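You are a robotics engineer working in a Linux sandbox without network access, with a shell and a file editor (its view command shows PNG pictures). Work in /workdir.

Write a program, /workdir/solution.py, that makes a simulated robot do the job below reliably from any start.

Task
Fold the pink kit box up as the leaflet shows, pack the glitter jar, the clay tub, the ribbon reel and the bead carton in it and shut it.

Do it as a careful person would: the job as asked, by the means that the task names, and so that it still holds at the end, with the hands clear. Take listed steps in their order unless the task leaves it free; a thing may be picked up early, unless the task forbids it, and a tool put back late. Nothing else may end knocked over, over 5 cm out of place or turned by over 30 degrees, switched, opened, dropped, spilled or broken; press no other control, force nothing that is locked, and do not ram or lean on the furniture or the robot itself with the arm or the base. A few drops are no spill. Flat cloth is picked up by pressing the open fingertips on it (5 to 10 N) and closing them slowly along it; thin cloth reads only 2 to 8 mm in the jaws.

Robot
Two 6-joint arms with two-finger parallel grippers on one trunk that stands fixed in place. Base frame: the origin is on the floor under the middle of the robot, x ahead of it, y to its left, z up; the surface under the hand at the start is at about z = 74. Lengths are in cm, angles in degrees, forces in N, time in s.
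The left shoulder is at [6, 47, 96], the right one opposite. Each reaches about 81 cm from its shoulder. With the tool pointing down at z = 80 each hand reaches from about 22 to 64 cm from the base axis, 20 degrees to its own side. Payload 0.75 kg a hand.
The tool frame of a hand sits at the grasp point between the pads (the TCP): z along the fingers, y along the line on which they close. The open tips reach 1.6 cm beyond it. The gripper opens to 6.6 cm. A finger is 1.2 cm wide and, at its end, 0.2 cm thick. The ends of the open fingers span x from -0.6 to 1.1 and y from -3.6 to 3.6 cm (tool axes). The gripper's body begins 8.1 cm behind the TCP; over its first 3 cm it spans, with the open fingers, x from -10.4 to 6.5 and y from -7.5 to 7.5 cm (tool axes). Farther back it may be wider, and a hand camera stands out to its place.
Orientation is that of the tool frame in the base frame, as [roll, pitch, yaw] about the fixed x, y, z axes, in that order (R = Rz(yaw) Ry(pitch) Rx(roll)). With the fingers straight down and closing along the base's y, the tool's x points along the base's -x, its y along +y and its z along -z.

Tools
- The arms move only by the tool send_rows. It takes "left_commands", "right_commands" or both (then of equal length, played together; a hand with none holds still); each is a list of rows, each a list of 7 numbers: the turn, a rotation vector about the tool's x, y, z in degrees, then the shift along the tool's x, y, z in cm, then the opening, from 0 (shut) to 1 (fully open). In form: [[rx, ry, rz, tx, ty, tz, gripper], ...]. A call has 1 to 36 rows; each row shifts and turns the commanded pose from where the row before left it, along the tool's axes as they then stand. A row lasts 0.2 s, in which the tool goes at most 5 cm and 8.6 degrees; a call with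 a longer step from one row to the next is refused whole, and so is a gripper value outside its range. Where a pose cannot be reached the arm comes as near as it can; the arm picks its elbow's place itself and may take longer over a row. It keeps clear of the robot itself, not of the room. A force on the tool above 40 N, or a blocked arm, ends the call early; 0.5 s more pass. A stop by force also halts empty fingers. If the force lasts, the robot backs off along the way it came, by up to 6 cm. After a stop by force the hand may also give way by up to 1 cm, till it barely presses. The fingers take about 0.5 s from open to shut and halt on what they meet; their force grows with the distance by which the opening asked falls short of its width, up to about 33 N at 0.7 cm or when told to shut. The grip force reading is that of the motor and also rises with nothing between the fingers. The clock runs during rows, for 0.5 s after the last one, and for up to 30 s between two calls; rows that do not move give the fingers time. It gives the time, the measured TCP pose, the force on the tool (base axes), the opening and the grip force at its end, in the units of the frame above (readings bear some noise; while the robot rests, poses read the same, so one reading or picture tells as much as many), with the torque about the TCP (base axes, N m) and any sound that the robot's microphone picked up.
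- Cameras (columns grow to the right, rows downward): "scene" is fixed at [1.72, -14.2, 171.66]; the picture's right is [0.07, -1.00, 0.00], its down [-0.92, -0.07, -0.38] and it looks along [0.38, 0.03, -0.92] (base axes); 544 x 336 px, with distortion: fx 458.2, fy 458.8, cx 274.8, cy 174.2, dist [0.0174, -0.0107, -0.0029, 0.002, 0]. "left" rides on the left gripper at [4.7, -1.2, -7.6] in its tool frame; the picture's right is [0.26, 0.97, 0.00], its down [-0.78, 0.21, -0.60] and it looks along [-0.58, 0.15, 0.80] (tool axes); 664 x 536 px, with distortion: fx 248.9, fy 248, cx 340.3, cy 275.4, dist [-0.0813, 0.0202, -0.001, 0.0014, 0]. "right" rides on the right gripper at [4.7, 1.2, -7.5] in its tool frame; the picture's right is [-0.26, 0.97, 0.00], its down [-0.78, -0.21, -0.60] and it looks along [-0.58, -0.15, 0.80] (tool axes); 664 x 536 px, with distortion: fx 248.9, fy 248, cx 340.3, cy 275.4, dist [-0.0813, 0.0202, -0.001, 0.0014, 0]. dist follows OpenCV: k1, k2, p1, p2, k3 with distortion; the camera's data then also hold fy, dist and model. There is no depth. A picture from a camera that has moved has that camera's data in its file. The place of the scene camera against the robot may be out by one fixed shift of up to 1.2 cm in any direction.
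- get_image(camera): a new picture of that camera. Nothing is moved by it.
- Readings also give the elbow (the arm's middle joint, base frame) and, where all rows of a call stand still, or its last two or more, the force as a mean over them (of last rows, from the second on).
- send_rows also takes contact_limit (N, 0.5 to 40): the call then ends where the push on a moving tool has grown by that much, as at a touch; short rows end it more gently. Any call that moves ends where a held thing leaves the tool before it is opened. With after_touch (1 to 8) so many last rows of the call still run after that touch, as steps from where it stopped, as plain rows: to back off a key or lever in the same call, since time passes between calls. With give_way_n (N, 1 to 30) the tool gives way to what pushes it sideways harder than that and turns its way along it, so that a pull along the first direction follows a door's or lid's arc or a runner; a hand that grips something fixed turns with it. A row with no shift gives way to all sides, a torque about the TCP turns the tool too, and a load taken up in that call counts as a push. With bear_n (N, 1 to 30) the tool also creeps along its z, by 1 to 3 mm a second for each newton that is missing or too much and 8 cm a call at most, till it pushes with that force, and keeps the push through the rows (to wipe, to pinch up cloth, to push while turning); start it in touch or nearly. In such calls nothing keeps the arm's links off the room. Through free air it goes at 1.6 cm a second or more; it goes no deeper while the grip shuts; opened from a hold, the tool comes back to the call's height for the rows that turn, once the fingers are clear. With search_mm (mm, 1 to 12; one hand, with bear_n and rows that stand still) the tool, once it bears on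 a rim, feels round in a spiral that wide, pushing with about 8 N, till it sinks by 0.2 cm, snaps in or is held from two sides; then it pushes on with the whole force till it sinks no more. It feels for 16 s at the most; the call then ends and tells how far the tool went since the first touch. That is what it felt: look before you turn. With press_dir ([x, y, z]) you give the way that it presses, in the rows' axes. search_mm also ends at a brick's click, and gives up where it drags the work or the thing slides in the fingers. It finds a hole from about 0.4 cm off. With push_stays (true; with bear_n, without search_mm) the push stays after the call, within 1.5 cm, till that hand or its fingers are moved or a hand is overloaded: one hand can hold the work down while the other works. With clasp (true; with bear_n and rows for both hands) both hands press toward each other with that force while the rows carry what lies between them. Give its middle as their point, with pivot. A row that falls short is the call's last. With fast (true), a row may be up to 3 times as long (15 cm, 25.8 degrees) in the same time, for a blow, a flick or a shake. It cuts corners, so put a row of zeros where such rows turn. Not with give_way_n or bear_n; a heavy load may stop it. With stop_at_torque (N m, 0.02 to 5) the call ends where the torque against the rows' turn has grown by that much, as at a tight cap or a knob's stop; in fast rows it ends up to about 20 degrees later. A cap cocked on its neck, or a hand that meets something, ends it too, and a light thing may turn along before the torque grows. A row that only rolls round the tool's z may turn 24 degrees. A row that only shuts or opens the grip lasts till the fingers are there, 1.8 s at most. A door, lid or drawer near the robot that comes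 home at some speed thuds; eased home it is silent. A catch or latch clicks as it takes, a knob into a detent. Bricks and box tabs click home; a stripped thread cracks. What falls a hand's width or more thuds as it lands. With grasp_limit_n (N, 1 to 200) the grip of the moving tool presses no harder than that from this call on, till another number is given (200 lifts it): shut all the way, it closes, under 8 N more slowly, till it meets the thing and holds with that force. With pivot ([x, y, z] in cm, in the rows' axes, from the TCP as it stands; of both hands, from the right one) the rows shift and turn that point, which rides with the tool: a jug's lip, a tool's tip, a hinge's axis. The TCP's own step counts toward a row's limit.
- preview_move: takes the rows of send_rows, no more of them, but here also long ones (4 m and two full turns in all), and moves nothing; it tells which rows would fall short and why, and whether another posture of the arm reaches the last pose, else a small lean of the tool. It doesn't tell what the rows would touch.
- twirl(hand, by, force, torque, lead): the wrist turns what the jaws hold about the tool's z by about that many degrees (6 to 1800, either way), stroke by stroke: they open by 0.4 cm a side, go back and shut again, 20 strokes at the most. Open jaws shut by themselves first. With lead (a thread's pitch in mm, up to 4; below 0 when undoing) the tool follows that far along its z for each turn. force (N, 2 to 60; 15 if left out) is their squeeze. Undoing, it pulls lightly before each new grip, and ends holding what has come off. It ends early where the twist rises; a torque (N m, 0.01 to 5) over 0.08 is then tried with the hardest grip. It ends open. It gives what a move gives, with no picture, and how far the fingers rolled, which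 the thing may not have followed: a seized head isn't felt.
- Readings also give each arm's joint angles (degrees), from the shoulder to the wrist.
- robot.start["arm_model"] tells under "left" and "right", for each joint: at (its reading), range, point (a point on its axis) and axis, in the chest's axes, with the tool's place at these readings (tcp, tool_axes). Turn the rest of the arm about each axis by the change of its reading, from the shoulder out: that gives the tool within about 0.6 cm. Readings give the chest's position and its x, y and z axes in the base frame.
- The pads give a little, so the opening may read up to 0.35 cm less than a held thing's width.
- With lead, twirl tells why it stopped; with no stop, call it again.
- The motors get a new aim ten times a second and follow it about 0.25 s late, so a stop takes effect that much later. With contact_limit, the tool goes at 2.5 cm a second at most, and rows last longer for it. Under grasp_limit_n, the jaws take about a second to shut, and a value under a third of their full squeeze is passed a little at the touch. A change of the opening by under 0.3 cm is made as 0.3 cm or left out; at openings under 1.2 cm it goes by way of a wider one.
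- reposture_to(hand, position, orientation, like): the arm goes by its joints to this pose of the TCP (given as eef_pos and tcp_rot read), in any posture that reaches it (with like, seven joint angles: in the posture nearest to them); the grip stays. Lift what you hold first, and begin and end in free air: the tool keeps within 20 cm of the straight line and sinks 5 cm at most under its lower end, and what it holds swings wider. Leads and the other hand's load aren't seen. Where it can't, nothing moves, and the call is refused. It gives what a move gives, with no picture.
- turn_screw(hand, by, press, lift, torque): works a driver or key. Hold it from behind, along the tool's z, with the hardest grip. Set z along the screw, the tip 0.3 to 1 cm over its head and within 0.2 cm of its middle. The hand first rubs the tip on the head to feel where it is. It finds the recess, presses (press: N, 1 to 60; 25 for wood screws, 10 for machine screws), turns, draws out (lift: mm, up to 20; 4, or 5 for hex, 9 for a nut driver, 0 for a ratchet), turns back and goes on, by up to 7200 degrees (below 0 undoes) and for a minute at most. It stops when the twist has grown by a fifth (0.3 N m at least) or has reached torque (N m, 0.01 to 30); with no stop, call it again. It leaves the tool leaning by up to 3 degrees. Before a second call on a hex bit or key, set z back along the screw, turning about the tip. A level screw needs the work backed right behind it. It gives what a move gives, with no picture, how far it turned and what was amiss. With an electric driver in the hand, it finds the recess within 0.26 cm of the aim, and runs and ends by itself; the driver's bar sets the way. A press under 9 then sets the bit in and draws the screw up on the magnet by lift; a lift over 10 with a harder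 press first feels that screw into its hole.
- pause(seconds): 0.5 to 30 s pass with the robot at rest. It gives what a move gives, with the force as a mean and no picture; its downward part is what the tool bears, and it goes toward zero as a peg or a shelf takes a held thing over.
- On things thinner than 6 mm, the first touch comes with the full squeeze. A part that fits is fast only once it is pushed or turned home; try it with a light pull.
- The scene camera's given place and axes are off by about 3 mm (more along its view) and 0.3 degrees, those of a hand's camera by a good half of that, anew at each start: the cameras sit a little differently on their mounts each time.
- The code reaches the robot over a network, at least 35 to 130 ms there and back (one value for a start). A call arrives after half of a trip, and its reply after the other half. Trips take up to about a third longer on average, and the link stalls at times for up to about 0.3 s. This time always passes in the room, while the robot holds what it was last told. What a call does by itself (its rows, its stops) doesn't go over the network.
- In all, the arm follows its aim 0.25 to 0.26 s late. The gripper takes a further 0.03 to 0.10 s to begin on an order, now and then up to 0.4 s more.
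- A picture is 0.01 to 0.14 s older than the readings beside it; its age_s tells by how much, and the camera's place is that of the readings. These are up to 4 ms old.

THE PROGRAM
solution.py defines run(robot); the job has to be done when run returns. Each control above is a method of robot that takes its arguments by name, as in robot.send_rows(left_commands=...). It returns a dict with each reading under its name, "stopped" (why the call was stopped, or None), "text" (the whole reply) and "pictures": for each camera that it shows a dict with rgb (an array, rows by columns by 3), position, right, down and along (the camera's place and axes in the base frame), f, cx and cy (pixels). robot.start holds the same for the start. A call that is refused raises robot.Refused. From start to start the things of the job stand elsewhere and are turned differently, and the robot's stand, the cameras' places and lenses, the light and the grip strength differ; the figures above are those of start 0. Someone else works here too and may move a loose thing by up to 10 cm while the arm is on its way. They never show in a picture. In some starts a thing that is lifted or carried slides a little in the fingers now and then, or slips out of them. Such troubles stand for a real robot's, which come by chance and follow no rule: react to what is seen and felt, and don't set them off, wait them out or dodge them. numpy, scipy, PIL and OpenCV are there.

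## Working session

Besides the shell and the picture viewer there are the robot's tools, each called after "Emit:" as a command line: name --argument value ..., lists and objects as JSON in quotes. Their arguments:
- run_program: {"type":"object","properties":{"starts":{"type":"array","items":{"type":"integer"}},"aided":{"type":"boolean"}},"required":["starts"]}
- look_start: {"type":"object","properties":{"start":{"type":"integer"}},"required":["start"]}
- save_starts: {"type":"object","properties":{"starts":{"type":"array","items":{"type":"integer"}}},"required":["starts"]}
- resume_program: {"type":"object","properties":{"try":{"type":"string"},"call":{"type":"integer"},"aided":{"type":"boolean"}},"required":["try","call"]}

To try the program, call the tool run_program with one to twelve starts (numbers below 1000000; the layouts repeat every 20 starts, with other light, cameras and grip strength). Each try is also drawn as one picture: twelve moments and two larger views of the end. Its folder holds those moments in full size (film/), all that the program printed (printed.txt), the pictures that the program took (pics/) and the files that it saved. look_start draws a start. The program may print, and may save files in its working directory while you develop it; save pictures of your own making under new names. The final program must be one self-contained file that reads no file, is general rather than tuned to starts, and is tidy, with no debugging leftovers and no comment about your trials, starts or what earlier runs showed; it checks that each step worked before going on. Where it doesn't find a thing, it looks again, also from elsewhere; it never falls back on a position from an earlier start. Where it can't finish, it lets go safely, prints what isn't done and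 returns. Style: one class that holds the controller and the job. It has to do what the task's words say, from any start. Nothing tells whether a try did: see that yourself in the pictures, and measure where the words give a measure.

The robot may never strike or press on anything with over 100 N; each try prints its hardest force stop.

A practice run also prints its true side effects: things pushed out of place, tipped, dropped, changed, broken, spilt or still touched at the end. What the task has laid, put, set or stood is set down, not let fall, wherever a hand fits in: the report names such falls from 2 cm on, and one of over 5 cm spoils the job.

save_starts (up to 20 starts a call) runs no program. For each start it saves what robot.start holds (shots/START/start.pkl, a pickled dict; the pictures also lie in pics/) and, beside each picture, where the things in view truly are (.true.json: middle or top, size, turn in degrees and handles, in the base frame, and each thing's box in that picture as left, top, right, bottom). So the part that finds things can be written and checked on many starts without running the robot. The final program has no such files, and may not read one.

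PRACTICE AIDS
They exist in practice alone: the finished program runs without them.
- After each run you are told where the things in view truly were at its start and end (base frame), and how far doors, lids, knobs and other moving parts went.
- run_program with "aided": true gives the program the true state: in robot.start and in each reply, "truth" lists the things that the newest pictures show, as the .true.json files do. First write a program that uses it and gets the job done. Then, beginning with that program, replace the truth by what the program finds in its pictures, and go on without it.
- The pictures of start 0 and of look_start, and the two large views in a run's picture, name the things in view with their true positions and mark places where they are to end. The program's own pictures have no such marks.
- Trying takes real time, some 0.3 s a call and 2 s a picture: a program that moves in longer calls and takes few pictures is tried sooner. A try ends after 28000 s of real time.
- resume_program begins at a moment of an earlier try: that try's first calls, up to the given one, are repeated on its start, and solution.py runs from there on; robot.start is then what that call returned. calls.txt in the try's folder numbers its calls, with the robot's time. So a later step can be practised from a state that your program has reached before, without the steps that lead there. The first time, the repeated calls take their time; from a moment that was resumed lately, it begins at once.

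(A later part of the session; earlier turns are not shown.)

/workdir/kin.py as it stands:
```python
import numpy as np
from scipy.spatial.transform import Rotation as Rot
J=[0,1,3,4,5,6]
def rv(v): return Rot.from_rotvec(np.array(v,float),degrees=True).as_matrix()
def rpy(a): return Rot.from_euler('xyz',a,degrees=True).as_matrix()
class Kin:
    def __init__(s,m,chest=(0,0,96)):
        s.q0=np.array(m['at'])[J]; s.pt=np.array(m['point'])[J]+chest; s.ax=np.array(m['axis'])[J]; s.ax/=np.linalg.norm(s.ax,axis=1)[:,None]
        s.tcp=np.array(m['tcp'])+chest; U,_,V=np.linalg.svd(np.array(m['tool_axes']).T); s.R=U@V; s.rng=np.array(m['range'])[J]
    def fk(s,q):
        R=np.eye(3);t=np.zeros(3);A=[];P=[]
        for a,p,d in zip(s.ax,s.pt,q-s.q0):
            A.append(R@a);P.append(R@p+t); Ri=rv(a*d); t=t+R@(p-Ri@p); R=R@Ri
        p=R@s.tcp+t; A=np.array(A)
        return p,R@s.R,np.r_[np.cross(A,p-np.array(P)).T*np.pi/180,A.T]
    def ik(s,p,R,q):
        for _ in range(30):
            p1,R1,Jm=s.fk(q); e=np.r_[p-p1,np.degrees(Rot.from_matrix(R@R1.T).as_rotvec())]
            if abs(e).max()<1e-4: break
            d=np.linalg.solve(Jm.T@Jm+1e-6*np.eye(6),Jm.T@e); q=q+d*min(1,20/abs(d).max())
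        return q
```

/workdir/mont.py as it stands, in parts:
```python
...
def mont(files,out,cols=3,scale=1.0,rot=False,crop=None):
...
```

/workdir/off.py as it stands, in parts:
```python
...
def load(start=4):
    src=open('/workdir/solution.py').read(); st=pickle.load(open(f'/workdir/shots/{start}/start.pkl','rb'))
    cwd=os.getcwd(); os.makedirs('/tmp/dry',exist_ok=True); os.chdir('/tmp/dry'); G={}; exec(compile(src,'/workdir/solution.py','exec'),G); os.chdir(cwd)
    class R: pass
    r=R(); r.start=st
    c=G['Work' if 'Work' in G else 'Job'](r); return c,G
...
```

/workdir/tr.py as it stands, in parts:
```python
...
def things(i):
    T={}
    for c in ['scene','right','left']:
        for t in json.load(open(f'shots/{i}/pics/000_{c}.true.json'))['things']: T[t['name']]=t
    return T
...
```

```bash
cd /workdir; cat ex.py
```

```text
def cs(a): return np.cos(np.radians(a)), np.sin(np.radians(a))
class Work(Dev):
    def look(c,tag=''):
        c.sync(); say('LOOK',tag,c.angles())
    def pause(c,t):
        c.reading=c.robot.pause(seconds=t); c.note_move({'right':0})
    def straddle(c,panel,along,flip):
        H,u,n=c.crease(panel,along); ax=np.cross(u,n); R0=tool_axes(-n,u*flip)
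        def at(x,z,lean,w,ask=None,push=0):
            R=turn(ax*lean)@R0
            return H+u*x+n*z+R@vec(0,flip*w/2,-TIP),R,w if ask is None else ask,-n*push
        return at
    def best(c,h,make,options=(1,-1),other=None):
        o=c.choose(h,make,options,other); say('TRIAL   chose',h,o,'room %.1f ease %.0f'%c.rating[1:3],c.rating[4])
        if c.rating[1]<-1: raise Unfinished('no room')
        return o
    def slide(c,h,vecs):
        p,R=c.aim[h]; c.move(h,p+vecs,R,free=False)
    def drag(c,x,y,yaw=0):
        h='right'; c.look(); at=c.spot('base',0,-3,HALF); R=tool_axes(-UP,-c.axes[:,0])
        c.travel(h,at+UP*(TIP+3),R,6.); c.move(h,at+UP*(TIP+.5),step=1.5); P=-UP*12
        c.move(h,at+UP*TIP,push=P,free=False)
        B=turn([0,0,yaw]); c.move(h,vec(x,y,TABLE+2*HALF+TIP)+B@vec(0,-3,0),tool_axes(-UP,-B[:,0]),push=P,free=False,step=1,swing=3)
        c.slide(h,UP*4); c.look('dragged')
    def start_side(c,s,along,top=44,hold=3,lim=22,w=4.08,dx=0,dt=0,only=False):
        h='right'; panel='side'+s
        f=c.best(h,lambda f:[c.straddle(panel,along,f)(-.65,3,-3,5.9),c.straddle(panel,along,f)(.3,0,top,4)])
        at=c.straddle(panel,along,f); H,u,n=c.crease(panel,along)
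        def out(x,z,lean,w,ask=None,push=0,inward=0):
            lean+=dt; p,R,ask,F=at(x-w*cs(lean)[0],z-w*cs(lean)[1],lean,w,ask,push); return p,R,ask,F-u*inward
        tip=lambda:(c.pose(h)[0]+c.pose(h)[1]@vec(0,f*c.width(h)/2,TIP)-H)@u
        def rep(t):
            p,R=c.pose(h); ww=c.width(h); c.sync(); H,u,n=c.crease(panel,along)
            a=p+R@vec(0,f*ww/2,TIP)-H; b=p+R@vec(0,-f*ww/2,TIP)-H
            say(f'TRIAL   {t}: got {c.angle[panel]:.1f} outer {a@u:.2f} {a[2]+HALF:.2f} inner {b@u:.2f} {b[2]+HALF:.2f} w {ww} N {c.reading[h+"_finger_force"]} F {c.force(h)}')
        x=4.95+dx
        c.travel(h,*out(x,2,-3,5.6)[:3],height=2); c.move(h,*out(x,.4,-3,5.6),step=1)
        c.move(h,*out(x,-HALF,-2.6,5.6,push=8),free=False); rep('down'); x=tip()
        c.move(h,*out(x,-HALF,-3,4.9,4.3,push=8),free=False,grasp_limit_n=5); rep('drawn'); x=tip()
        c.move(h,*out(x,-HALF,-7,c.width(h),c.width(h),push=5,inward=1.5),free=False); rep('tilted')
        c.move(h,*out(x,-HALF,-7,w,push=5,inward=1.5),free=False,grasp_limit_n=lim); rep('set'); x=tip()
        c.move(h,*out(x,-HALF,.7,w,push=12,inward=2),free=False,swing=3); rep('level'); x=tip()
        c.move(h,*out(x,-HALF,.7,3.9,3.1,push=12),free=False); rep('squeezed')
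        if only or c.width(h)<3.6:
            c.move(h,*out(x,-HALF,0,4.,4.2),free=False); c.move(h,*out(x,1.5,0,4.2),free=False); c.look(); return False
        x0=tip()-4.0
        on=lambda a,ask=3.1,push=10,up=0:at(x0+.3*cs(a)[1],-HALF+up+.3*cs(a)[1],a,4.,ask,push)
        for a in range(11,top+1,11):
            c.move(h,*on(a),free=False,swing=4); rep(a)
        if hold: c.pause(hold)
        c.move(h,*on(top*.45,push=2),free=False)
        c.play({h:[on(top*.45,5.0,0,.2),on(top*.45,5,0,1),on(8,5.,0,4)]},free=False)
        c.look('started'); return True
    def fold_path(c,panel,along,flip,top,press,most=38):
        at=c.straddle(panel,along,flip); L=CREASES[panel][3]; a0=c.angle[panel]
        edge=lambda a:vec(L*cs(a)[0]+HALF*cs(a)[1],L*cs(a)[1]-HALF*cs(a)[0])
        d=min(6.05-edge(a0)[0],4.); inner=vec(-d,HALF); hook=edge(a0)[1]+HALF; path=[]; free=None; lean=-3
        for a in list(np.arange(a0,top-3,6.))+[top]:
            e=edge(a)-inner
            if free is None and a-lean>58: free=(a,lean)
            if free is None: lean=np.degrees(np.arctan2(e[1],e[0])-np.arcsin(min(1,hook/np.linalg.norm(e))))
            else: lean=np.interp(a,[free[0],max(free[0]+1,115)],[free[1],32])
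            if lean>most or (a>112 and d<3): break
            if a-90<lean-4.5: w=e@cs(lean)-0.08*(e@cs(lean+90))
            else:
                nrm=vec(cs(a)[1],-cs(a)[0]); w=(HALF-inner@nrm)/(vec(*cs(lean))@nrm)
            path.append(at(-d,HALF,lean,w,w-np.interp(a,[20,60],[.5,.15]),press)); got=a
        return at,d,path,got
    def fold(c,h,panel,along,top,press=16,lim=12,hold=10):
        flip=c.best(h,lambda f:c.fold_path(panel,along,f,top,press)[2])
        at,d,path,got=c.fold_path(panel,along,flip,top,press); say('TRIAL fold from',c.angle[panel],'to',got,'d',d)
        c.travel(h,*at(-d,5.5,-3,6.6)[:3]); c.move(h,*at(-d,.7,-3,6.6),step=1.2)
        c.move(h,*at(-d,HALF,-3,6.6,push=press),free=False,step=.3)
        c.play({h:path[:1]},free=False,grasp_limit_n=lim,step=.1)
        for k in range(1,len(path),4): c.play({h:path[k:k+4]},free=False)
        c.pause(hold if got==top else 3)
        back=path[::-1][:int(len(path)*.6):2]
        c.play({h:[(p,R,w+.3,f*.6) for p,R,w,f in back]+[at(-d,HALF,10,6.5,push=3),at(-d,1,8,6.5),at(-d,5.5,3,6.5)]},free=False)
        c.look('folded'); return got==top
    def clamp_wall(c,h,panel,along,depth=2.6,lean=0):
        c.look(); L=CREASES[panel][3]; H,u,n=c.crease(panel,along); co,si=cs(c.angle[panel]); d=u*co+n*si; nr=np.cross(np.cross(u,n),d)
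        z=turn(nr*lean)@-d; tip=H+d*(L-depth)
        f=c.best(h,lambda f:[(tip-z*TIP,tool_axes(z,nr*f))]); R=tool_axes(z,nr*f)
        c.travel(h,tip-z*TIP+d*(depth+1.5),R,3.); c.move(h,tip-z*TIP,step=1.5); c.move(h,opening=0,grasp_limit_n=20)
        say('clamped',c.width(h))
    def place(c,x,y,yaw,panel='side+'):
        h='right'; c.clamp_wall(h,panel,-4); c.sync(); p,R=c.pose(h); B=turn([0,0,yaw])@c.axes.T
        c.move(h,vec(x,y,c.origin[2])+B@(p-c.origin),B@R,step=1.5,swing=4); c.settle(h)
        c.move(h,opening=2.5); c.slide(h,UP*5); c.fake(x=x,y=y,yaw=yaw); c.look('placed')
    def park(c,h):
        c.travel(h,vec(28,24,92) if h=='left' else vec(27,-42,97),DOWN)
    def pin(c,h,tips,press=14,leans=(0,10,20,30,40),toward=(0,-30,-60),others=None):
        def mk(o):
            k,az,lean,roll=o; tip=tips[k]
            away=turn([0,0,az])@unit((c.model[h]['point'][1]-tip)*[1,1,0])
            z=-UP*cs(lean)[0]-away*cs(lean)[1]; R=tool_axes(z,away)@turn([0,0,roll])
            p=tip-z*TIP+UP*(.6*abs(R[2,0])+.2*abs(R[2,1])); return [(p+UP*9,R,0.),(p,R,0.)]
        p,R,w=mk(c.best(h,mk,[(k,az,l,r) for k in range(len(tips)) for az in toward for l in leans for r in range(0,360,45)],others))[1]
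        c.travel(h,p+UP*3,R,w); c.move(h,p+UP*.6,step=1.2); c.move(h,p,push=-UP*press,step=.3,free=False)
        say('TRIAL pinned',c.pose(h)[0]-p,c.force(h))
    def unpin(c,h,up=8):
        c.slide(h,UP*up)
    def wall_grip(c,panel,along,lean,flip,depth=2.4):
        L=CREASES[panel][3]; H,u,n=c.crease(panel,along); co,si=cs(c.angle[panel]); d=u*co+n*si; nr=np.cross(np.cross(u,n),d)
        z=turn(c.axes[:,0]*lean)@-d if 'side' in panel else turn(nr*lean)@-d
        z=unit(z-nr*(z@nr)); return H+d*(L-depth)-z*TIP,tool_axes(z,nr*flip),d
    def hoist_path(c,panel,wall,along,top,o):
        H,u,n=c.crease(panel); ax=np.cross(n,u); H=H-UP*HALF
        p,R,d=c.wall_grip(wall,along,*o)
        return [(p+d*4,R,3.),(p,R,3.)]+[(H+turn(ax*a)@(p-H),turn(ax*a)@R,0.) for a in np.linspace(0,top,7)]
    def hoist(c,panel,tips,wall,along,top,hold=5,leans=(15,30),pins=(20,30,40),toward=(0,-30)):
        # turn the box about the crease of a pinned panel
        h='right'; c.look(); far=[(vec(0,0,0),DOWN,0.)]
        o=c.best(h,lambda o:c.hoist_path(panel,wall,along,top,o),[(l,f) for l in leans for f in (1,-1)],far)
        c.pin('left',tips,leans=pins,toward=toward,others=c.hoist_path(panel,wall,along,top,o)[1::3]+c.hoist_path(panel,wall,along,top,o)[-1:])
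        c.look(); path=c.hoist_path(panel,wall,along,top,o)
        c.travel(h,*path[0]); c.move(h,*path[1],step=1.5); c.move(h,opening=0,grasp_limit_n=25); c.move(h); c.look('clamped %s'%c.width(h))
        for k in (3,6):
            c.play({h:path[k:k+3]},free=False,swing=5); say('TRIAL hoist',c.angles(),c.force(h),c.force('left'))
        c.pause(hold); c.pic('scene','hoist')
        c.play({h:path[-2:4:-1]},free=False,swing=5); c.slide('left',-c.aim['left'][1][:,2]*7+UP*3)
        c.play({h:path[4:1:-1]},free=False,swing=5); c.move(h,opening=2.5); c.move(h,*path[0][:2]); c.fake(**{panel:25}); c.look('hoisted')
    def roll_path(c,flip,tilt,lean0=25):
        X,Y,Z=c.axes.T; a0=c.angle['front']
        def at(y,z,lean,w,force=(0,0),ask=None):
            R=turn(-X*lean)@turn(-Y*tilt)@tool_axes(-Z,Y*flip)
            return c.origin+Y*y+Z*(z+.6*cs(tilt)[1])+R@vec(0,flip*w/2,-TIP),R,w if ask is None else ask,Y*force[0]+Z*force[1]
        edge=lambda a:vec(7.65+9.6*cs(a)[0]+.15*cs(a)[1],9.6*cs(a)[1]-.15*cs(a)[0])
        e=edge(a0); up=[at(e[0]+1.5,e[1]+4,lean0,1.5),at(e[0]+1.5,max(.8,e[1]-2),lean0,1.5)]
        for a in np.linspace(a0,90,8): e=edge(a); up.append(at(e[0]+.2,max(.8,e[1]-2),lean0,1.5,2*vec(-cs(a)[1],cs(a)[0])))
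        def on(a,t,lean,w,f,r=2.8):
            co,si=cs(t); p=vec(7.65+4.51*cs(a)[0],4.51*cs(a)[1])+.69*vec(*cs(90+min(t,np.interp(t,[90,170],[65,90]))))+r*vec(-si,co)+.15*vec(co,si)
            if w is None: w=7.8+4.51*cs(a)[0]-p[0]+np.interp(t,[105,150],[.4,0])
            return at(p[0]+(.2 if t<90 else 0),p[1],lean,w,-f*vec(co,si) if t<=90 else (0,-f*si))
        over=[on(92,t,lean0*(1-t/75),np.interp(t,[0,75],[1.5,4.0]),5) for t in range(15,76,15)]
        down=[on(88,68,0,4,1),on(c.FW,68,0,4,1)]+[on(np.interp(t,[135,180],[c.FW,90]),t,0,None,5) for t in range(90,181,15)]
        return up,over,down
    FW=84
    def roll(c,pin=True):
        h='left'; c.look(); far=[(vec(0,0,0),DOWN,0.)]
        o=c.best(h,lambda o:sum(c.roll_path(*o),[]),[(f,t) for t in (0,10,20) for f in (1,-1)],far)
        if pin: c.pin('right',[c.spot('base',0,y,HALF) for y in (-2,-4)],leans=(20,30,40),toward=(0,30),others=sum(c.roll_path(*o),[])[9::3],press=10)
        c.look(); up,over,down=c.roll_path(*o)
        c.travel(h,*up[0][:3]); c.move(h,*up[1],step=1.5)
        for part in [up[2:],over,down[:2]]+[[d] for d in down[2:]]:
            c.play({h:part},free=False,step=1,swing=4); say('TRIAL roll',c.angles(),c.pose(h)[0]-c.aim[h][0],c.force(h),c.width(h))
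            if part[0] is down[3]: c.pic('right','over')
        c.move(h,opening=0,grasp_limit_n=200,free=False); c.pause(1); say('TRIAL squeezed',c.angles(),c.width(h),[l for l in c.reading['text'].split('\n') if 'click' in l]); c.pic('right','sq')
        c.move(h,opening=3,free=False); c.slide(h,UP*7+c.axes[:,1]*2); c.look('rolled'); c.pic('right','rolled')
    def ear_path(c,panel,flip,top=150):
        sg=1 if panel[-1]=='+' else -1; fy=1 if 'front' in panel else -1
        r=4.3 if fy>0 else 3.9; a0=c.angle[panel]; side='side'+panel[-1]
        def at(a,w,up=0):
            ang={panel:a}; rot,_=c.frame(panel,{panel:a,side:max(c.angle[side],85)}); z=-sg*rot[:,0]
            return c.spot(panel,sg*(11.4+up),fy*(7.35+r),0,ang)-z*TIP,tool_axes(z,rot[:,2]*flip),w
        return at,[at(a0,2.4,4),at(a0,2.4)]+[at(a,0.) for a in np.linspace(a0,top,11)]
    def fold_ear(c,panel,f,top=150,hold=10):
        h='right'; c.look(); at,path=c.ear_path(panel,f,top)
        c.travel(h,*path[0]); c.move(h,*path[1],step=1.5); c.move(h,opening=0,grasp_limit_n=15); c.move(h); say('TRIAL clamped',c.width(h))
        c.play({h:path[3:]},free=False,swing=8); say('TRIAL ear',c.angles(),c.force(h))
        c.pause(hold); back=top*.645-5
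        c.play({h:[at(a,0.) for a in np.linspace(top,back,5)[1:]]},free=False,swing=8); c.move(h,opening=2.); c.move(h,*at(back,2.,4)); c.fake(**{panel:90}); c.look('ear done')
    def ears(c):
        for s in '+-':
            c.look(); names=['back ear'+s,'front ear'+s]; far=[(vec(0,0,0),DOWN,0.)]
            fl=[c.best('right',lambda f:c.ear_path(n,f)[1],other=far) for n in names]
            sweep=c.ear_path(names[1],fl[1])[1]
            if s=='+' or c.room('right',sweep)<1.5:
                if s=='-': c.unpin('left')
                c.pin('left',[c.spot('inner',x,16,HALF) for x in (0,-6,6)],press=10,leans=(10,20,30),others=sweep[::2])
            for n,f in zip(names,fl): c.fold_ear(n,f)
        c.unpin('left')
    def fake(c,x=None,y=None,yaw=None,**ang):
        if x and 'truth' not in c.reading: c.T['pink kit box'].update(centre=[x,y,74.1],yaw=yaw+180)
        for n,k in NAMES.items():
            if k in ang and n not in c.fresh: c.T.setdefault(n,{})['now']=ang[k]
    def rep(c,t,h='right'): say('TRIAL',t,c.angles(),c.pose(h)[0]-c.aim[h][0],c.force(h),c.width(h),*[l for l in c.reading['text'].split('\n') if 'heard' in l])
    def front_grip(c,flip,tilt,z=1.7):
        X,Y,Z=c.axes.T; R=turn(-Y*tilt)@tool_axes(-Z,Y*flip); return c.spot('base',0,7.32,z)-R[:,2]*TIP,R
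    def hold_front(c):
        h='left'; c.look()
        mk=lambda o:[(c.front_grip(*o)[0]+UP*k,c.front_grip(*o)[1],3.5) for k in (5,0)]
        path=mk(c.best(h,mk,[(f,t) for t in (0,10,20) for f in (1,-1)]))
        c.travel(h,*path[0]); c.move(h,*path[1],step=1.5); c.move(h,opening=0,grasp_limit_n=25); c.move(h); c.look('held %s'%c.width(h))
        p,R=c.pose(h); c.held=c.axes.T@(p-c.origin),c.axes.T@R; c.aim[h]=p,R
    def box_at(c,x,y,yaw,tilt=0):
        B=turn([0,0,yaw]); edge=vec(x,y,TABLE)+B[:,1]*7.8; c.axes=B@turn([-tilt,0,0]); c.origin=edge+c.axes@vec(0,-7.8,HALF)
        return c.origin+c.axes@c.held[0],c.axes@c.held[1],0.
    def lid_pose(c,panel,x,y,n,flip,w,ang,tilt=0):
        rot,_=c.frame(panel,ang); z=turn(rot[:,2]*tilt)@rot[:,1]
        return c.spot(panel,x,y,n,ang)-z*TIP,tool_axes(z,rot[:,2]*flip),w
    def shut(c,h,lim=30):
        c.move(h,opening=0,grasp_limit_n=lim,free=False)
        for _ in range(3):
            w=c.width(h)
            if w<.3: break
            c.move(h,free=False)
            if w-c.width(h)<.05: break
    def raise_lid(c,x,y,yaw):
        h='right'; c.move('left',*c.box_at(x,y,yaw),step=1.5,swing=4,free=False); c.fake(x=x,y=y,yaw=yaw); c.rep('moved','left')
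        c.move('left',*c.box_at(x,y,yaw,18),step=1,swing=3,free=False); c.rep('tilted','left')
        at=lambda f,b,w,yy=-27.3:c.lid_pose('flap',0,yy,0,f,w,{'back':b,'lid':np.interp(b,[0,30],[0,12])*(w==0)})
        def mk(f):
            c.box_at(x,y,yaw,18); a=[at(f,-2,5.,-32),at(f,-2,5.)]; c.box_at(x,y,yaw)
            return a+[at(f,b,0.) for b in range(30,91,10)]
        f=c.best(h,mk); path=mk(f)
        c.travel(h,*path[0],height=12); c.move(h,*path[1],step=1.5); c.shut(h); c.rep('clamped')
        L=[];Rr=[]
        for k in range(1,7): L.append(c.box_at(x,y,yaw,18-3*k)); Rr.append(at(f,5*k,0.))
        c.play({'left':L,h:Rr},free=False,swing=8); c.rep('lowered')
        c.play({h:path[3:]},free=False,swing=6); c.rep('up'); c.pause(10); c.pic('scene','up')
        c.play({h:[at(f,b,0.) for b in (80,70,60)]+[at(f,50,0.01)]},free=False); c.move(h,opening=4); c.move(h,*at(f,50,4.,-32)); c.fake(back=50,lid=0); c.look('raised')
    def fold_wing(c,s,top=115,hold=5):
        h='right'; c.look(); sg=1 if s=='+' else -1; P='wing'+s; b0=c.angle['back']; a0=c.angle[P]
        at=lambda f,a,w,y=-22.6:c.lid_pose(P,sg*10.7,y,0,f,w,{P:a},sg*25*min(1,a/100)**2)
        mk=lambda f:[at(f,a0,5.,-27),at(f,a0,5.)]+[at(f,a,0.) for a in np.linspace(a0,top,9)]
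        f=c.best(h,mk); path=mk(f)
        c.travel(h,*path[0],height=21); c.move(h,*path[1],step=1.5); c.shut(h); c.rep('clamped')
        c.play({h:path[3:7]},free=False); c.rep('roll'); c.play({h:path[7:]},free=False); c.rep('roll'); c.pause(hold); c.pic('scene','wing'+s)
        c.play({h:[at(f,a,0.) for a in (95,80,65)]},free=False); c.move(h,opening=1.6); c.move(h,*at(f,65,1.6,-31)); c.fake(**{P:60}); c.look('wing')
    def fold_flap(c,top=125,hold=30,low=22):
        h='right'; c.look(); b0=c.angle['back']
        at=lambda f,a,b,w,y=-27.8:c.lid_pose('flap',0,y,0,f,w,{'flap':a,'back':b})
        mk=lambda f:[at(f,0,b0,5.,-32.5),at(f,0,b0,5.)]+[at(f,top*k,b0+(low-b0)*min(1,k*1.3),0.) for k in np.linspace(0,1,9)]
        f=c.best(h,mk); path=mk(f)
        c.travel(h,*path[0],height=21); c.move(h,*path[1],step=1.5); c.shut(h); c.rep('clamped')
        c.play({h:path[3:7]},free=False); c.rep('swing'); c.play({h:path[7:]},free=False); c.rep('swing'); c.pause(hold); c.pic('scene','flap')
        c.play({h:[at(f,a,b,0.) for a,b in ((top*.85,low+8),(top*.7,low+16),(top*.57,b0))]},free=False); c.move(h,opening=2.5); c.move(h,*at(f,top*.57,b0,2.5,-32.5)); c.fake(flap=70); c.look('flap')
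    def hem_pose(c,panel,f,a,back=0,extra=0,lift=6,r=2.6,out=0,ov=0):
        keep=c.angle['back']; c.angle['back']+=lift
        H,u,n=c.crease(panel,0 if panel=='flap' else -1.5); along=c.frame('lid')[0][:,1]; c.angle['back']=keep
        co,si=cs(a/2); b=n*co-u*si; e=u*co+n*si; w=2*(r*co+HALF*si)+extra; mid=H+b*(r*si-back)-u*ov
        if panel=='flap': z=b
        else: z=unit(along+b*.25*co); mid=mid-b*.7*co-along*out
        return mid-z*TIP,tool_axes(z,e*f),min(w,6.5)
    def hem(c,panel,ov,top=165,hold=5):
        h='right'; c.look(); a0=c.angle[panel]; at=lambda *a,**k:c.hem_pose(panel,*a,**k)
        mk=lambda f:[at(f,a0,6,.6,out=2),at(f,a0,0,.3)]+[at(f,a,ov=ov*k) for a,k in ((a0+4,.4),(a0+10,.7),((a0+115)/2,.9),(105,1),(118,.9),(130,.7),(150,.4),(top,.2))]
        f=c.best(h,mk); path=mk(f)
        c.travel(h,*path[0],height=21); c.move(h,*path[1],step=1.5,free=False,grasp_limit_n=20); c.rep('hem')
        for k in range(2,10,2): c.play({h:path[k:k+2]},step=1,swing=4,free=False); c.rep('hem')
        c.pause(hold); c.pic('scene','hem'+panel); c.rep('held')
        c.play({h:[at(f,130,0,.3,lift=3),at(f,100,0,.8,lift=0),at(f,100,5,1,lift=0,out=2)]},free=False); c.fake(**{panel:100}); c.look('hemmed')
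    def shift_box(c,x,y,yaw):
        c.move('left',*c.box_at(x,y,yaw),step=1.5,swing=3,free=False); c.fake(x=x,y=y,yaw=yaw); c.move('left',push=-UP*12,free=False)
    def roll_wing(c,s,top=150,tilt=45,hold=6):
        h='right'; c.slide(h,UP*3); c.pic('scene','w'); c.look(); sg=1 if s=='+' else -1; P='wing'+s; a0=c.angle[P]
        def at(f,a,w,out=0):
            p,R,w=c.lid_pose(P,sg*10.8,-23.2,0,f,w,{P:a},sg*tilt); return p-R[:,2]*out,R,w
        def mk(o):
            f=o[0]; c.box_at(o[1],-6,o[2])
            return [at(f,a0,5.,4),at(f,a0,5.)]+[at(f,a,0.) for a in np.linspace(a0,top,9)]
        o=c.best(h,mk,[(f,x,yaw) for f in (1,-1) for x in (35,32,38) for yaw in -sg*np.array([10,18,26])]); f=o[0]
        c.shift_box(o[1],-6,o[2]); path=mk(o)
        c.travel(h,*path[0],height=21); c.move(h,*path[1],step=1.5); c.shut(h); c.rep('clamped')
        for k in (3,7,9): c.play({h:path[k:k+(4 if k==3 else 2)]},free=False); c.rep('roll')
        c.pause(hold); c.pic('scene','wing'+s)
        c.play({h:[at(f,a,0.) for a in (130,110,90)]},free=False); c.move(h,opening=1.6); c.move(h,*at(f,90,1.6,5)); c.fake(**{P:85}); c.look('wing')
    def stop_front(c):
        h='left'; c.move(h,opening=2.5,free=False); c.slide(h,UP*6); c.look(); X,Y,Z=c.axes.T
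        def mk(o):
            co,si=cs(o[0]); z=unit(-Z*co-Y*si); R=tool_axes(z,X*o[1]); p=c.spot('base',0,7.6,4.65)-.6*(Y*co-Z*si)-z*TIP
            return [(p+Z*4,R,0.),(p+Z*.5,R,0.),(p,R,0.,-Z*14)]
        path=mk(c.best(h,mk,[(l,f) for l in (40,) for f in (1,-1)]))
        c.travel(h,*path[0]); c.move(h,*path[1],step=1.5); c.move(h,*path[2],step=.3,free=False); c.rep('stop','left')
    def push_pose(c,f,b,l,off=0,force=0,drop=False):
        ang={'back':b,'lid':l}; rot,_=c.frame('lid',ang); X,Y,Z=c.axes.T; t=b+l
        r=np.interp(t,[110,147],[10,5.1]); tip=c.spot('lid',2,-12.14-r,-HALF-off-.1,ang); co,si=cs(np.interp(t,[45,90,110,147],[12,20,32,65]))
        z=Y*co-Z*si; e=Y*si+Z*co; w=np.interp(t,[110,147],[0,6.5])
        if drop:
            e=tip-c.spot('base',2,-7.9,3.3); w=min(6.6,np.linalg.norm(e)); e=unit(e); z=np.cross(e,X)
        return tip-e*w/2-z*TIP,tool_axes(z,e*f),w,-UP*force
    def corner(c,f,l,a,r=2.2,back=0,extra=0,ov=0):
        keep=dict(c.angle); c.angle.update(back=90,lid=l); H,u,n=c.crease('flap',-2); c.angle=keep
        co,si=cs(a/2); b=n*co-u*si; e=u*co+n*si; mid=H+b*(r*si-back)-u*ov
        return mid-b*TIP,tool_axes(b,e*f),2*(r*co+HALF*si)+extra
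    def close_lid(c,ov=1.2):
        h='right'; c.look(); b0=c.angle['back']; a0=c.angle['flap']; X,Y,Z=c.axes.T
        mk=lambda f:[c.push_pose(f,b0,0,2)]+[c.push_pose(f,b,0) for b in np.linspace(b0,90,5)]+[c.push_pose(f,90,l,0,3) for l in (14,28,43,57)]+[c.push_pose(f,90,57,0,3,True)]
        f=c.best(h,mk); path=mk(f)
        c.travel(h,path[0][0]-Y*5,*path[0][1:3],height=18); c.play({h:path[0:6]},step=1.5,free=False); c.rep('back up')
        for k in (6,8,10): c.play({h:path[k:k+2]},step=1,free=False); c.rep('lid')
        L='left'; c.slide(L,UP*.8+Y*1); c.slide(L,UP*3+Y*4); c.look()
        mk=lambda g:[c.corner(g,57,a0,2.4,4.5,1),c.corner(g,59,a0,2.4,0,.3)]+[c.corner(g,l,a,ov=ov*k) for l,a,k in ((61,a0+10,.5),(63,85,.8),(65,100,1),(67,110,1),(72,110,1),(76,110,1),(80,108,.8))]
        g=c.best(L,mk); path=mk(g)
        c.travel(L,*path[0],height=16); c.pic('left','before')
        for p in path[1:]: c.move(L,*p,step=.7,free=False); c.rep('tuck %s'%c.reading['left_finger_force'],L)
        c.pic('left','tucked')
        def at(z,lean,w,F=0):
            co,si=cs(lean); zz=-Z*co-Y*si; e=Y*co-Z*si; return c.spot('base',-2,4.,z)+e*w/2-zz*TIP,tool_axes(zz,e*g),w,-UP*F
        c.move(L,*at(6.7,15,5),free=False); c.rep('opened',L); c.move(L,*at(4.6,0,5.5,8),step=.7,free=False); c.rep('pressed',L); c.pause(8)
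        c.slide(L,UP*6+Y*3); c.rep('left off'); c.slide(h,UP*2-Y*1); c.slide(h,UP*6); c.rep('off'); c.pause(20); c.pic('scene','off'); c.pic('left','off'); c.look()
```

```bash
cd /workdir; cat e.py; cat geo.py; cat t3.py | head -80; ls runs
```

```text
FROM=('040',287)
def exp(c):
    c.close_lid()
import numpy as np,cv2,pickle
from scipy.spatial.transform import Rotation as Rot
def cam(p):
    K=np.array([[p['f'],0,p['cx']],[0,p['fy'],p['cy']],[0,0,1]]); R=np.c_[p['right'],p['down'],p['along']]
    U,_,V=np.linalg.svd(R); return K,np.array(p['dist'],float),U@V,np.array(p['position'],float)
def proj(p,P,R=None,t=None):
    K,D,R0,t0=cam(p); R=R0 if R is None else R; t=t0 if t is None else t
    X=(np.array(P,float).reshape(-1,3)-t)@R; x=X[:,:2]/X[:,2:]; r2=(x**2).sum(1)
    k1,k2,p1,p2,k3=D; f=1+k1*r2+k2*r2**2+k3*r2**3
    u=x[:,0]*f+2*p1*x[:,0]*x[:,1]+p2*(r2+2*x[:,0]**2); v=x[:,1]*f+p1*(r2+2*x[:,1]**2)+2*p2*x[:,0]*x[:,1]
    return np.c_[u*K[0,0]+K[0,2],v*K[1,1]+K[1,2]]
def rect(p,o,B,xr,yr,s,z=0.3,R=None,t=None):
    # image: columns = -y, rows = -x
    ys=np.arange(yr[1],yr[0],-1/s); xs=np.arange(xr[1],xr[0],-1/s); Y,X=np.meshgrid(ys,xs)
    P=np.c_[X.ravel(),Y.ravel(),np.full(X.size,z)]@B.T+o
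    uv=proj(p,P,R,t).astype(np.float32)
    return cv2.remap(p['rgb'],uv[:,0].reshape(X.shape),uv[:,1].reshape(X.shape),cv2.INTER_CUBIC)[:,:,::-1].copy()
from scipy.optimize import least_squares
from scipy.ndimage import map_coordinates
HALF=[(0,17.25),(3.1,17.25),(3.1,17.5),(6.5,17.5),(6.5,17.25),(8.2,17.25),(8.2,12.85),(8.5,12.85),(8.5,12.2),None,(8.85,13.0),(12.0,13.0),(13.0,11.2),(13.0,7.35),(13.15,7.35),(13.15,-7.35),(13.0,-7.35),(13.0,-10.6),(11.9,-12.35),(8.85,-12.35),None,(8.2,-12.5),(10.0,-13.3),(11.7,-16.5),(11.7,-24.8),(8.2,-26.1),(8.2,-26.5),(7.6,-26.5),(6.6,-30.1),(0,-30.1)]
def segs(H=HALF):
    S=[]
    for a,b in zip(H[:-1],H[1:]):
        if a and b: S.append((a,b)); S.append(((-b[0],b[1]),(-a[0],a[1])))
    return np.array(S,float)
def pinkness(rgb):
    f=cv2.GaussianBlur(rgb.astype(np.float32),(0,0),0.7)
    return (f[...,0]-f[...,1]),f.sum(2)/3
def fit(p,o,B,S,R=None,t=None,ranges=(25,14,8,4,3,3),z=0.3):
    K,D,R0,t0=cam(p); R=R0 if R is None else R; t=t0 if t is None else t
    pk,lum=pinkness(p['rgb']); P=[];T=[]
    for a,b in S:
        L=np.linalg.norm(b-a)
        if L<1.2: continue
        for s in np.linspace(0.3/L,1-0.3/L,int(L/0.3)): P.append([*(a+s*(b-a)),z]);T.append([*((b-a)/L),0])
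    P=np.array(P)@B.T+o;T=np.array(T)@B.T; N=np.cross([0,0,1],T)
    for rg in ranges:
        Q=P.copy(); Q[((t-P)*N).sum(1)>0,2]-=z
        uv=proj(p,Q,R,t); d=proj(p,Q+.01*T,R,t)-uv; d/=np.linalg.norm(d,axis=1)[:,None]; n=np.c_[-d[:,1],d[:,0]]
        n*=np.sign((n*(proj(p,Q+.01*N,R,t)-uv)).sum(1))[:,None]
        ss=np.arange(-rg-3,rg+3.01,.5); G=uv[:,None]+ss[None,:,None]*n[:,None]
        a=map_coordinates(pk,[G[...,1],G[...,0]],order=1,cval=np.nan); l=map_coordinates(lum,[G[...,1],G[...,0]],order=1,cval=np.nan)
        g=np.nan_to_num(a[:,4:-8]-a[:,8:-4])*(l[:,12:]>70)*(a[:,12:]<15); k=g.argmax(1); i=np.arange(len(k))
        X=(Q-t)@R
        ok=(g[i,k]>14)&(k>0)&(k<g.shape[1]-1)&(X[:,2]>0)&(np.hypot(X[:,0],X[:,1])<1.9*X[:,2])
        k=np.clip(k,1,g.shape[1]-2); gm,g0,gp=g[i,k-1],g[i,k],g[i,k+1]
        s=ss[6:-6][k]+.25*(gm-gp)/np.minimum(gm-2*g0+gp,-1e-6)
        m=(uv+s[:,None]*n)[ok]
        def res(x): return ((proj(p,Q[ok],R@Rot.from_rotvec(x[:3]).as_matrix(),t+x[3:])-m)*n[ok]).sum(1)
        r=least_squares(lambda x:np.r_[res(x),x[:3]*10,x[3:]*.5],np.zeros(6),loss='cauchy',f_scale=max(.5,rg/6))
        R=R@Rot.from_rotvec(r.x[:3]).as_matrix(); t=t+r.x[3:]
    return R,t,ok.sum(),np.median(abs(res(np.zeros(6))))
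from kin import *; from geo import *; from tr import things
np.set_printoptions(precision=2,suppress=True,linewidth=200)
H=[(0.0, 17.25), (3.15, 17.25), None, (3.15, 17.56), (6.45, 17.56), None, (6.45, 17.25), (8.1, 17.25), (8.38, 12.85), None, (8.95, 13.31), (11.97, 13.31), (12.97, 11.29), (12.97, 7.4), None, (13.16, 7.4), (13.16, -7.4), None, (12.97, -7.4), (12.97, -10.52), (11.96, -12.53), (8.95, -12.53), None, (8.2, -12.72), (9.57, -13.29), (10.66, -14.54), (11.9, -16.78), (11.9, -24.34), (8.2, -25.8), None, (7.72, -26.5), (6.58, -30.12), (0.0, -30.12)]
for st in (4,2,15):
    am,M=pickle.load(open(f'runs/004_start{st}/moves.pkl','rb')); L=pickle.load(open(f'runs/004_start{st}/log.pkl','rb'))
    b=things(st)['pink kit box']; o=np.array([*b['centre'][:2],74]); B=rv([0,0,b['yaw']+180])
    for h in ('right','left'):
        k=Kin(am[h]); E=[];Tq=[];fe=[];D=[];qp=None
        for hh,(p,R),r in M:
            if hh!=h: continue
            if 'reach' in r['text'] or 'short' in r['text']: print([l for l in r['text'].split('\n') if 'reach' in l or 'short' in l]); continue
            q=np.array(r[h+'_joint angles'])[J]; pm,Rm=np.array(r[h+'_eef_pos']),rpy(r[h+'_tcp_rot']); p1,R1,Jm=k.fk(q); fe.append(np.r_[pm-p1,np.degrees(Rot.from_matrix(Rm@R1.T).as_rotvec())])
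            qm=k.ik(pm,Rm,q); qc=k.ik(p,R,q); E.append(qc-qm); D.append(qm-qp if qp is not None else qm*0); qp=qm
            Tq.append(-(Jm[:3].T@np.array(r[h+'_contact_force'])*180/np.pi/100+Jm[3:].T@np.array(r[h+'_ft_torque'])))
        E=np.array(E);Tq=np.array(Tq);D=np.array(D)
        print(st,h,'fk err',np.abs(fe).max(0))
        print('  e when moving +',np.array([np.median(E[D[:,i]>.5,i]) for i in range(6)]),np.array([np.std(E[D[:,i]>.5,i]) for i in range(6)]))
        print('  e when moving -',np.array([np.median(E[D[:,i]<-.5,i]) for i in range(6)]),np.array([np.std(E[D[:,i]<-.5,i]) for i in range(6)]))
        f=[np.polyfit(E[:,i],Tq[:,i],1) for i in range(6)]; print('  Nm/deg',np.array(f)[:,0],'off',np.array(f)[:,1],'res',np.array([np.std(Tq[:,i]-np.polyval(f[i],E[:,i])) for i in range(6)]))
        Q=[];TE=[]
        for l in L:
            if l[1]!=h: continue
            p=l[2]; R,t,n,e=fit(p,o,B,segs(H),ranges=(40,25,14,8,4,3,3)); K,_,R0,t0=cam(p); pm,Rm=np.array(l[3][h+'_eef_pos']),rpy(l[3][h+'_tcp_rot'])
            if n<170 or e>.3: continue
            q=np.array(l[3][h+'_joint angles'])[J]; dR=R@R0.T; pt=t+dR@(pm-t0)
            Q.append(k.ik(pt,dR@Rm,q)-k.ik(pm,Rm,q)); TE.append(np.r_[pt-pm,np.degrees(Rot.from_matrix(dR).as_rotvec())])
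        print('  true-read joints',len(Q),np.median(Q,0),np.std(Q,0),'\n  cart',np.median(TE,0),np.std(TE,0))
        pickle.dump((Q,TE),open(f'v/cal_{st}_{h}.pkl','wb'))
002_start0
003_start4
004_start15
004_start2
004_start4
005_start4
006_start4
007_start4
008_start4
009_start4
010_start4
011_start4
012_start4
013_start4
014_start4
015_start4
016_start4
017_start4
018_start4
019_start4
020_start4
021_start4
022_start4
023_start4
024_start4
025_start4
026_start4
027_start4
028_start4
029_start4
030_start4
031_start4
032_start4
033_start4
034_start4
035_start4
036_start4
037_start4
038_start4
039_start4
040_start4
041_start4
```

```bash
cd /workdir; python3 - <<'E'
from tr import things
import json
T=things(4)
for n,t in T.items(): print(n,{k:v for k,v in t.items() if k not in('name','box')})
import pickle
d=pickle.load(open('shots/4/start.pkl','rb'))
print({k:(v if k!='rgb' else v.shape) for k,v in d['pictures']['scene'].items()})
E
cat mont.py; cat dry.py; cat lg
```

```text
pink kit box {'centre': [35.5, -13.9, 74.1], 'size': [17.3, 15.3, 0.3], 'yaw': -180.0, 'tilt': 0, 'foot_top_z': [74.0, 74.3]}
glitter jar {'centre': [39.1, 19.3, 76.5], 'size': [3.4, 3.4, 3.3], 'yaw': -94.0, 'tilt': 0, 'foot_top_z': [74.9, 78.2]}
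pink kit box inside {'top': [35.5, -14.1, 74.3], 'size': [14.6, 11.6], 'yaw': -180.0}
clay tub {'centre': [38.5, 11.3, 76.4], 'size': [4.4, 4.4, 3.1], 'yaw': -94.0, 'tilt': 0, 'foot_top_z': [74.9, 78.0]}
ribbon reel {'centre': [29.1, 20.0, 75.9], 'size': [4.7, 4.7, 2.1], 'yaw': -94.0, 'tilt': 0, 'foot_top_z': [74.9, 77.0]}
bead carton {'centre': [28.5, 12.1, 76.0], 'size': [5.0, 3.6, 2.2], 'yaw': -94.0, 'tilt': 0, 'foot_top_z': [74.9, 77.1]}
kit goods board {'centre': [33.8, 15.7, 74.4], 'size': [17.0, 20.0, 0.9], 'yaw': -94.0, 'tilt': 0, 'foot_top_z': [74.0, 74.9]}
pink kit box right side {'centre': [24.6, -14.0, 74.1], 'moves': 'turns', 'axis': [-0.01, 1.0, 0.0], 'pivot': [26.8, -13.9, 74.1], 'now': 0.0, 'shut_open': [90.0, 0.0]}
pink kit box right front ear {'centre': [24.5, -3.8, 74.1], 'handles': [[24.9, -1.5, 74.1]], 'moves': 'turns', 'axis': [1.0, 0.01, 0.0], 'pivot': [24.5, -6.6, 74.1], 'now': -0.0, 'shut_open': [90.0, 0.0]}
pink kit box front wall {'centre': [35.4, -4.0, 74.1], 'moves': 'turns', 'axis': [1.0, 0.01, 0.0], 'pivot': [35.4, -6.2, 74.1], 'now': -0.0, 'shut_open': [90.0, 0.0]}
pink kit box inner wall {'centre': [35.4, 1.2, 74.1], 'handles': [[35.4, 2.6, 74.1]], 'moves': 'turns', 'axis': [1.0, 0.01, 0.0], 'pivot': [35.4, -1.0, 74.1], 'now': 0.0, 'shut_open': [90.0, 0.0]}
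pink kit box wall top {'centre': [35.4, -1.4, 74.1], 'moves': 'turns', 'axis': [1.0, 0.01, 0.0], 'pivot': [35.4, -1.7, 74.1], 'now': -0.0, 'shut_open': [90.0, 0.0]}
pink kit box right back ear {'centre': [24.6, -23.8, 74.1], 'handles': [[25.1, -25.7, 74.1]], 'moves': 'turns', 'axis': [-1.0, -0.01, 0.0], 'pivot': [24.5, -21.3, 74.1], 'now': 0.0, 'shut_open': [90.0, 0.0]}
pink kit box back wall {'centre': [35.5, -23.8, 74.1], 'moves': 'turns', 'axis': [-1.0, -0.01, 0.0], 'pivot': [35.5, -21.5, 74.1], 'now': -0.0, 'shut_open': [90.0, 0.0]}
pink kit box left side {'centre': [46.4, -13.8, 74.1], 'moves': 'turns', 'axis': [0.01, -1.0, 0.0], 'pivot': [44.1, -13.8, 74.1], 'now': 0.0, 'shut_open': [90.0, 0.0]}
pink kit box left front ear {'centre': [46.3, -3.6, 74.1], 'handles': [[45.4, -1.4, 74.1]], 'moves': 'turns', 'axis': [1.0, 0.01, 0.0], 'pivot': [46.4, -6.5, 74.1], 'now': -0.0, 'shut_open': [90.0, 0.0]}
{'position': array([ -5.84, -40.89, 201.03]), 'right': array([ 0.6695, -0.7428,  0.    ]), 'down': array([-0.675 , -0.6084, -0.4175]), 'along': array([ 0.3101,  0.2795, -0.9087]), 'f': 458.2, 'cx': 274.8, 'cy': 174.2, 'fy': 458.8, 'dist': array([ 0.0174, -0.0107, -0.0029,  0.002 ,  0.    ]), 'model': 'radial', 'age_s': 0.089, 'rgb': (336, 544, 3)}
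import cv2,numpy as np,sys
def mont(files,out,cols=3,scale=1.0,rot=False,crop=None):
    ims=[]
    for f in files:
        im=cv2.imread(f) if isinstance(f,str) else f
        if crop: im=im[crop[1]:crop[3],crop[0]:crop[2]]
        if rot: im=np.ascontiguousarray(im[::-1,::-1])
        im=cv2.resize(im,None,fx=scale,fy=scale,interpolation=cv2.INTER_AREA if scale<1 else cv2.INTER_CUBIC)
        if isinstance(f,str): cv2.putText(im,f.split('/')[-1][:-4],(4,14),0,0.5,(0,255,255),1)
        ims.append(im)
    H=max(i.shape[0] for i in ims);W=max(i.shape[1] for i in ims)
    cols=min(cols,len(ims)); rows=-(-len(ims)//cols); M=np.zeros((rows*H,cols*W,3),np.uint8)
    for k,im in enumerate(ims): M[k//cols*H:k//cols*H+im.shape[0],k%cols*W:k%cols*W+im.shape[1]]=im
    cv2.imwrite(out,M)
if __name__=='__main__':
    mont(sys.argv[3:],'v/a.png',int(sys.argv[1]),float(sys.argv[2]))
import pickle,sys,os,copy,numpy as np
os.makedirs('/tmp/dry',exist_ok=True)
src=open('/workdir/solution.py').read(); start=pickle.load(open(f'/workdir/shots/{sys.argv[1]}/start.pkl','rb'))
sys.path.insert(0,'/workdir'); import tr
T=tr.things(int(sys.argv[1])); os.chdir('/tmp/dry'); G={}; exec(compile(src,'/workdir/solution.py','exec'),G)
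from scipy.spatial.transform import Rotation as Rot
for n in G['SHORT']:
    T['pink kit box '+n]=dict(name='pink kit box '+n,now=float(sys.argv[2]) if sys.argv[2:] else 30.)
class Refused(Exception): pass
class R:
    Refused=Refused
    def __init__(s):
        s.start=start; start['truth']=list(T.values()); s.r=dict(start); s.J=G['Job'](s); s.q={h:s.J.joints(h) for h in ('left','right')}; s.r['stopped']=None; s.r['text']=''
    def send_rows(s,**k):
        s.r=dict(s.r); n=0
        for h in ('left','right'):
            if h+'_commands' not in k: continue
            p=np.array(s.r[h+'_eef_pos'],float); M=G['from_rpy'](s.r[h+'_tcp_rot']); n=len(k[h+'_commands'])
            for row in k[h+'_commands']:
                p=p+M@np.array(row[3:6]); M=M@G['turn'](row[:3]); s.q[h]=s.J.inverse(h,p,M,s.q[h])[0]
            s.r[h+'_eef_pos']=p; s.r[h+'_tcp_rot']=Rot.from_matrix(M).as_euler('xyz',degrees=True); s.r[h+'_width']=row[6]*6.6
            s.r[h+'_joint angles']=np.insert(s.q[h],2,0)
        s.r['clock']+=n*.2+.5
        return s.r
    def get_image(s,camera): return s.r
    def pause(s,seconds): return s.r
G['run'](R()); print('dry ok')
#!/usr/bin/env python3
# lg RUN            -> summary lines ; lg RUN a b -> calls a..b
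import sys,re,glob
d=sorted(glob.glob(f'/workdir/runs/{sys.argv[1]}*'))[-1]
L=open(d+'/log.txt').read().split('\n'); out=[]
for l in L:
    if l.startswith('      ') and out: out[-1]+=' ||'+l.strip()
    else: out.append(l)
n=0; last=''
for l in out:
    m=re.match(r'#(\d+)',l)
    if m: n=int(m.group(1))
    l=re.sub(r'\[ ','[',re.sub(r' +',' ',l)).replace(', ',' ')
    l=re.sub(r' ?\b[A-Z]{2,3}=-?[012]\b\??','',l).replace(' 74.2]',']').replace(' 74.1]',']').replace(' tilt 0','').replace('| box ','')
    if len(sys.argv)>2:
        if int(sys.argv[2])<=n<=int(sys.argv[3]) and 'option' not in l:
            if '||' in l:
                a,b=l.split('||',1)
                if b==last: l=a
                last=b
            print(l[:230])
    elif re.search('TRIAL|LOOK|stopped|reach|short',l): print(n,l[:200] if not m else l[:6]+l[l.find(' w '):][:170])
```

```bash
cd /workdir; python3 - <<'E'
import pickle,cv2
from mont import mont
ims=[]
for i in range(20):
    d=pickle.load(open(f'shots/{i}/start.pkl','rb')); im=d['pictures']['scene']['rgb'][:,:,::-1].copy(); cv2.putText(im,str(i),(5,30),0,1,(0,255,255),2); ims.append(im)
mont(ims,'v/a.png',4,.72)
E
```

```text
(no output)
```

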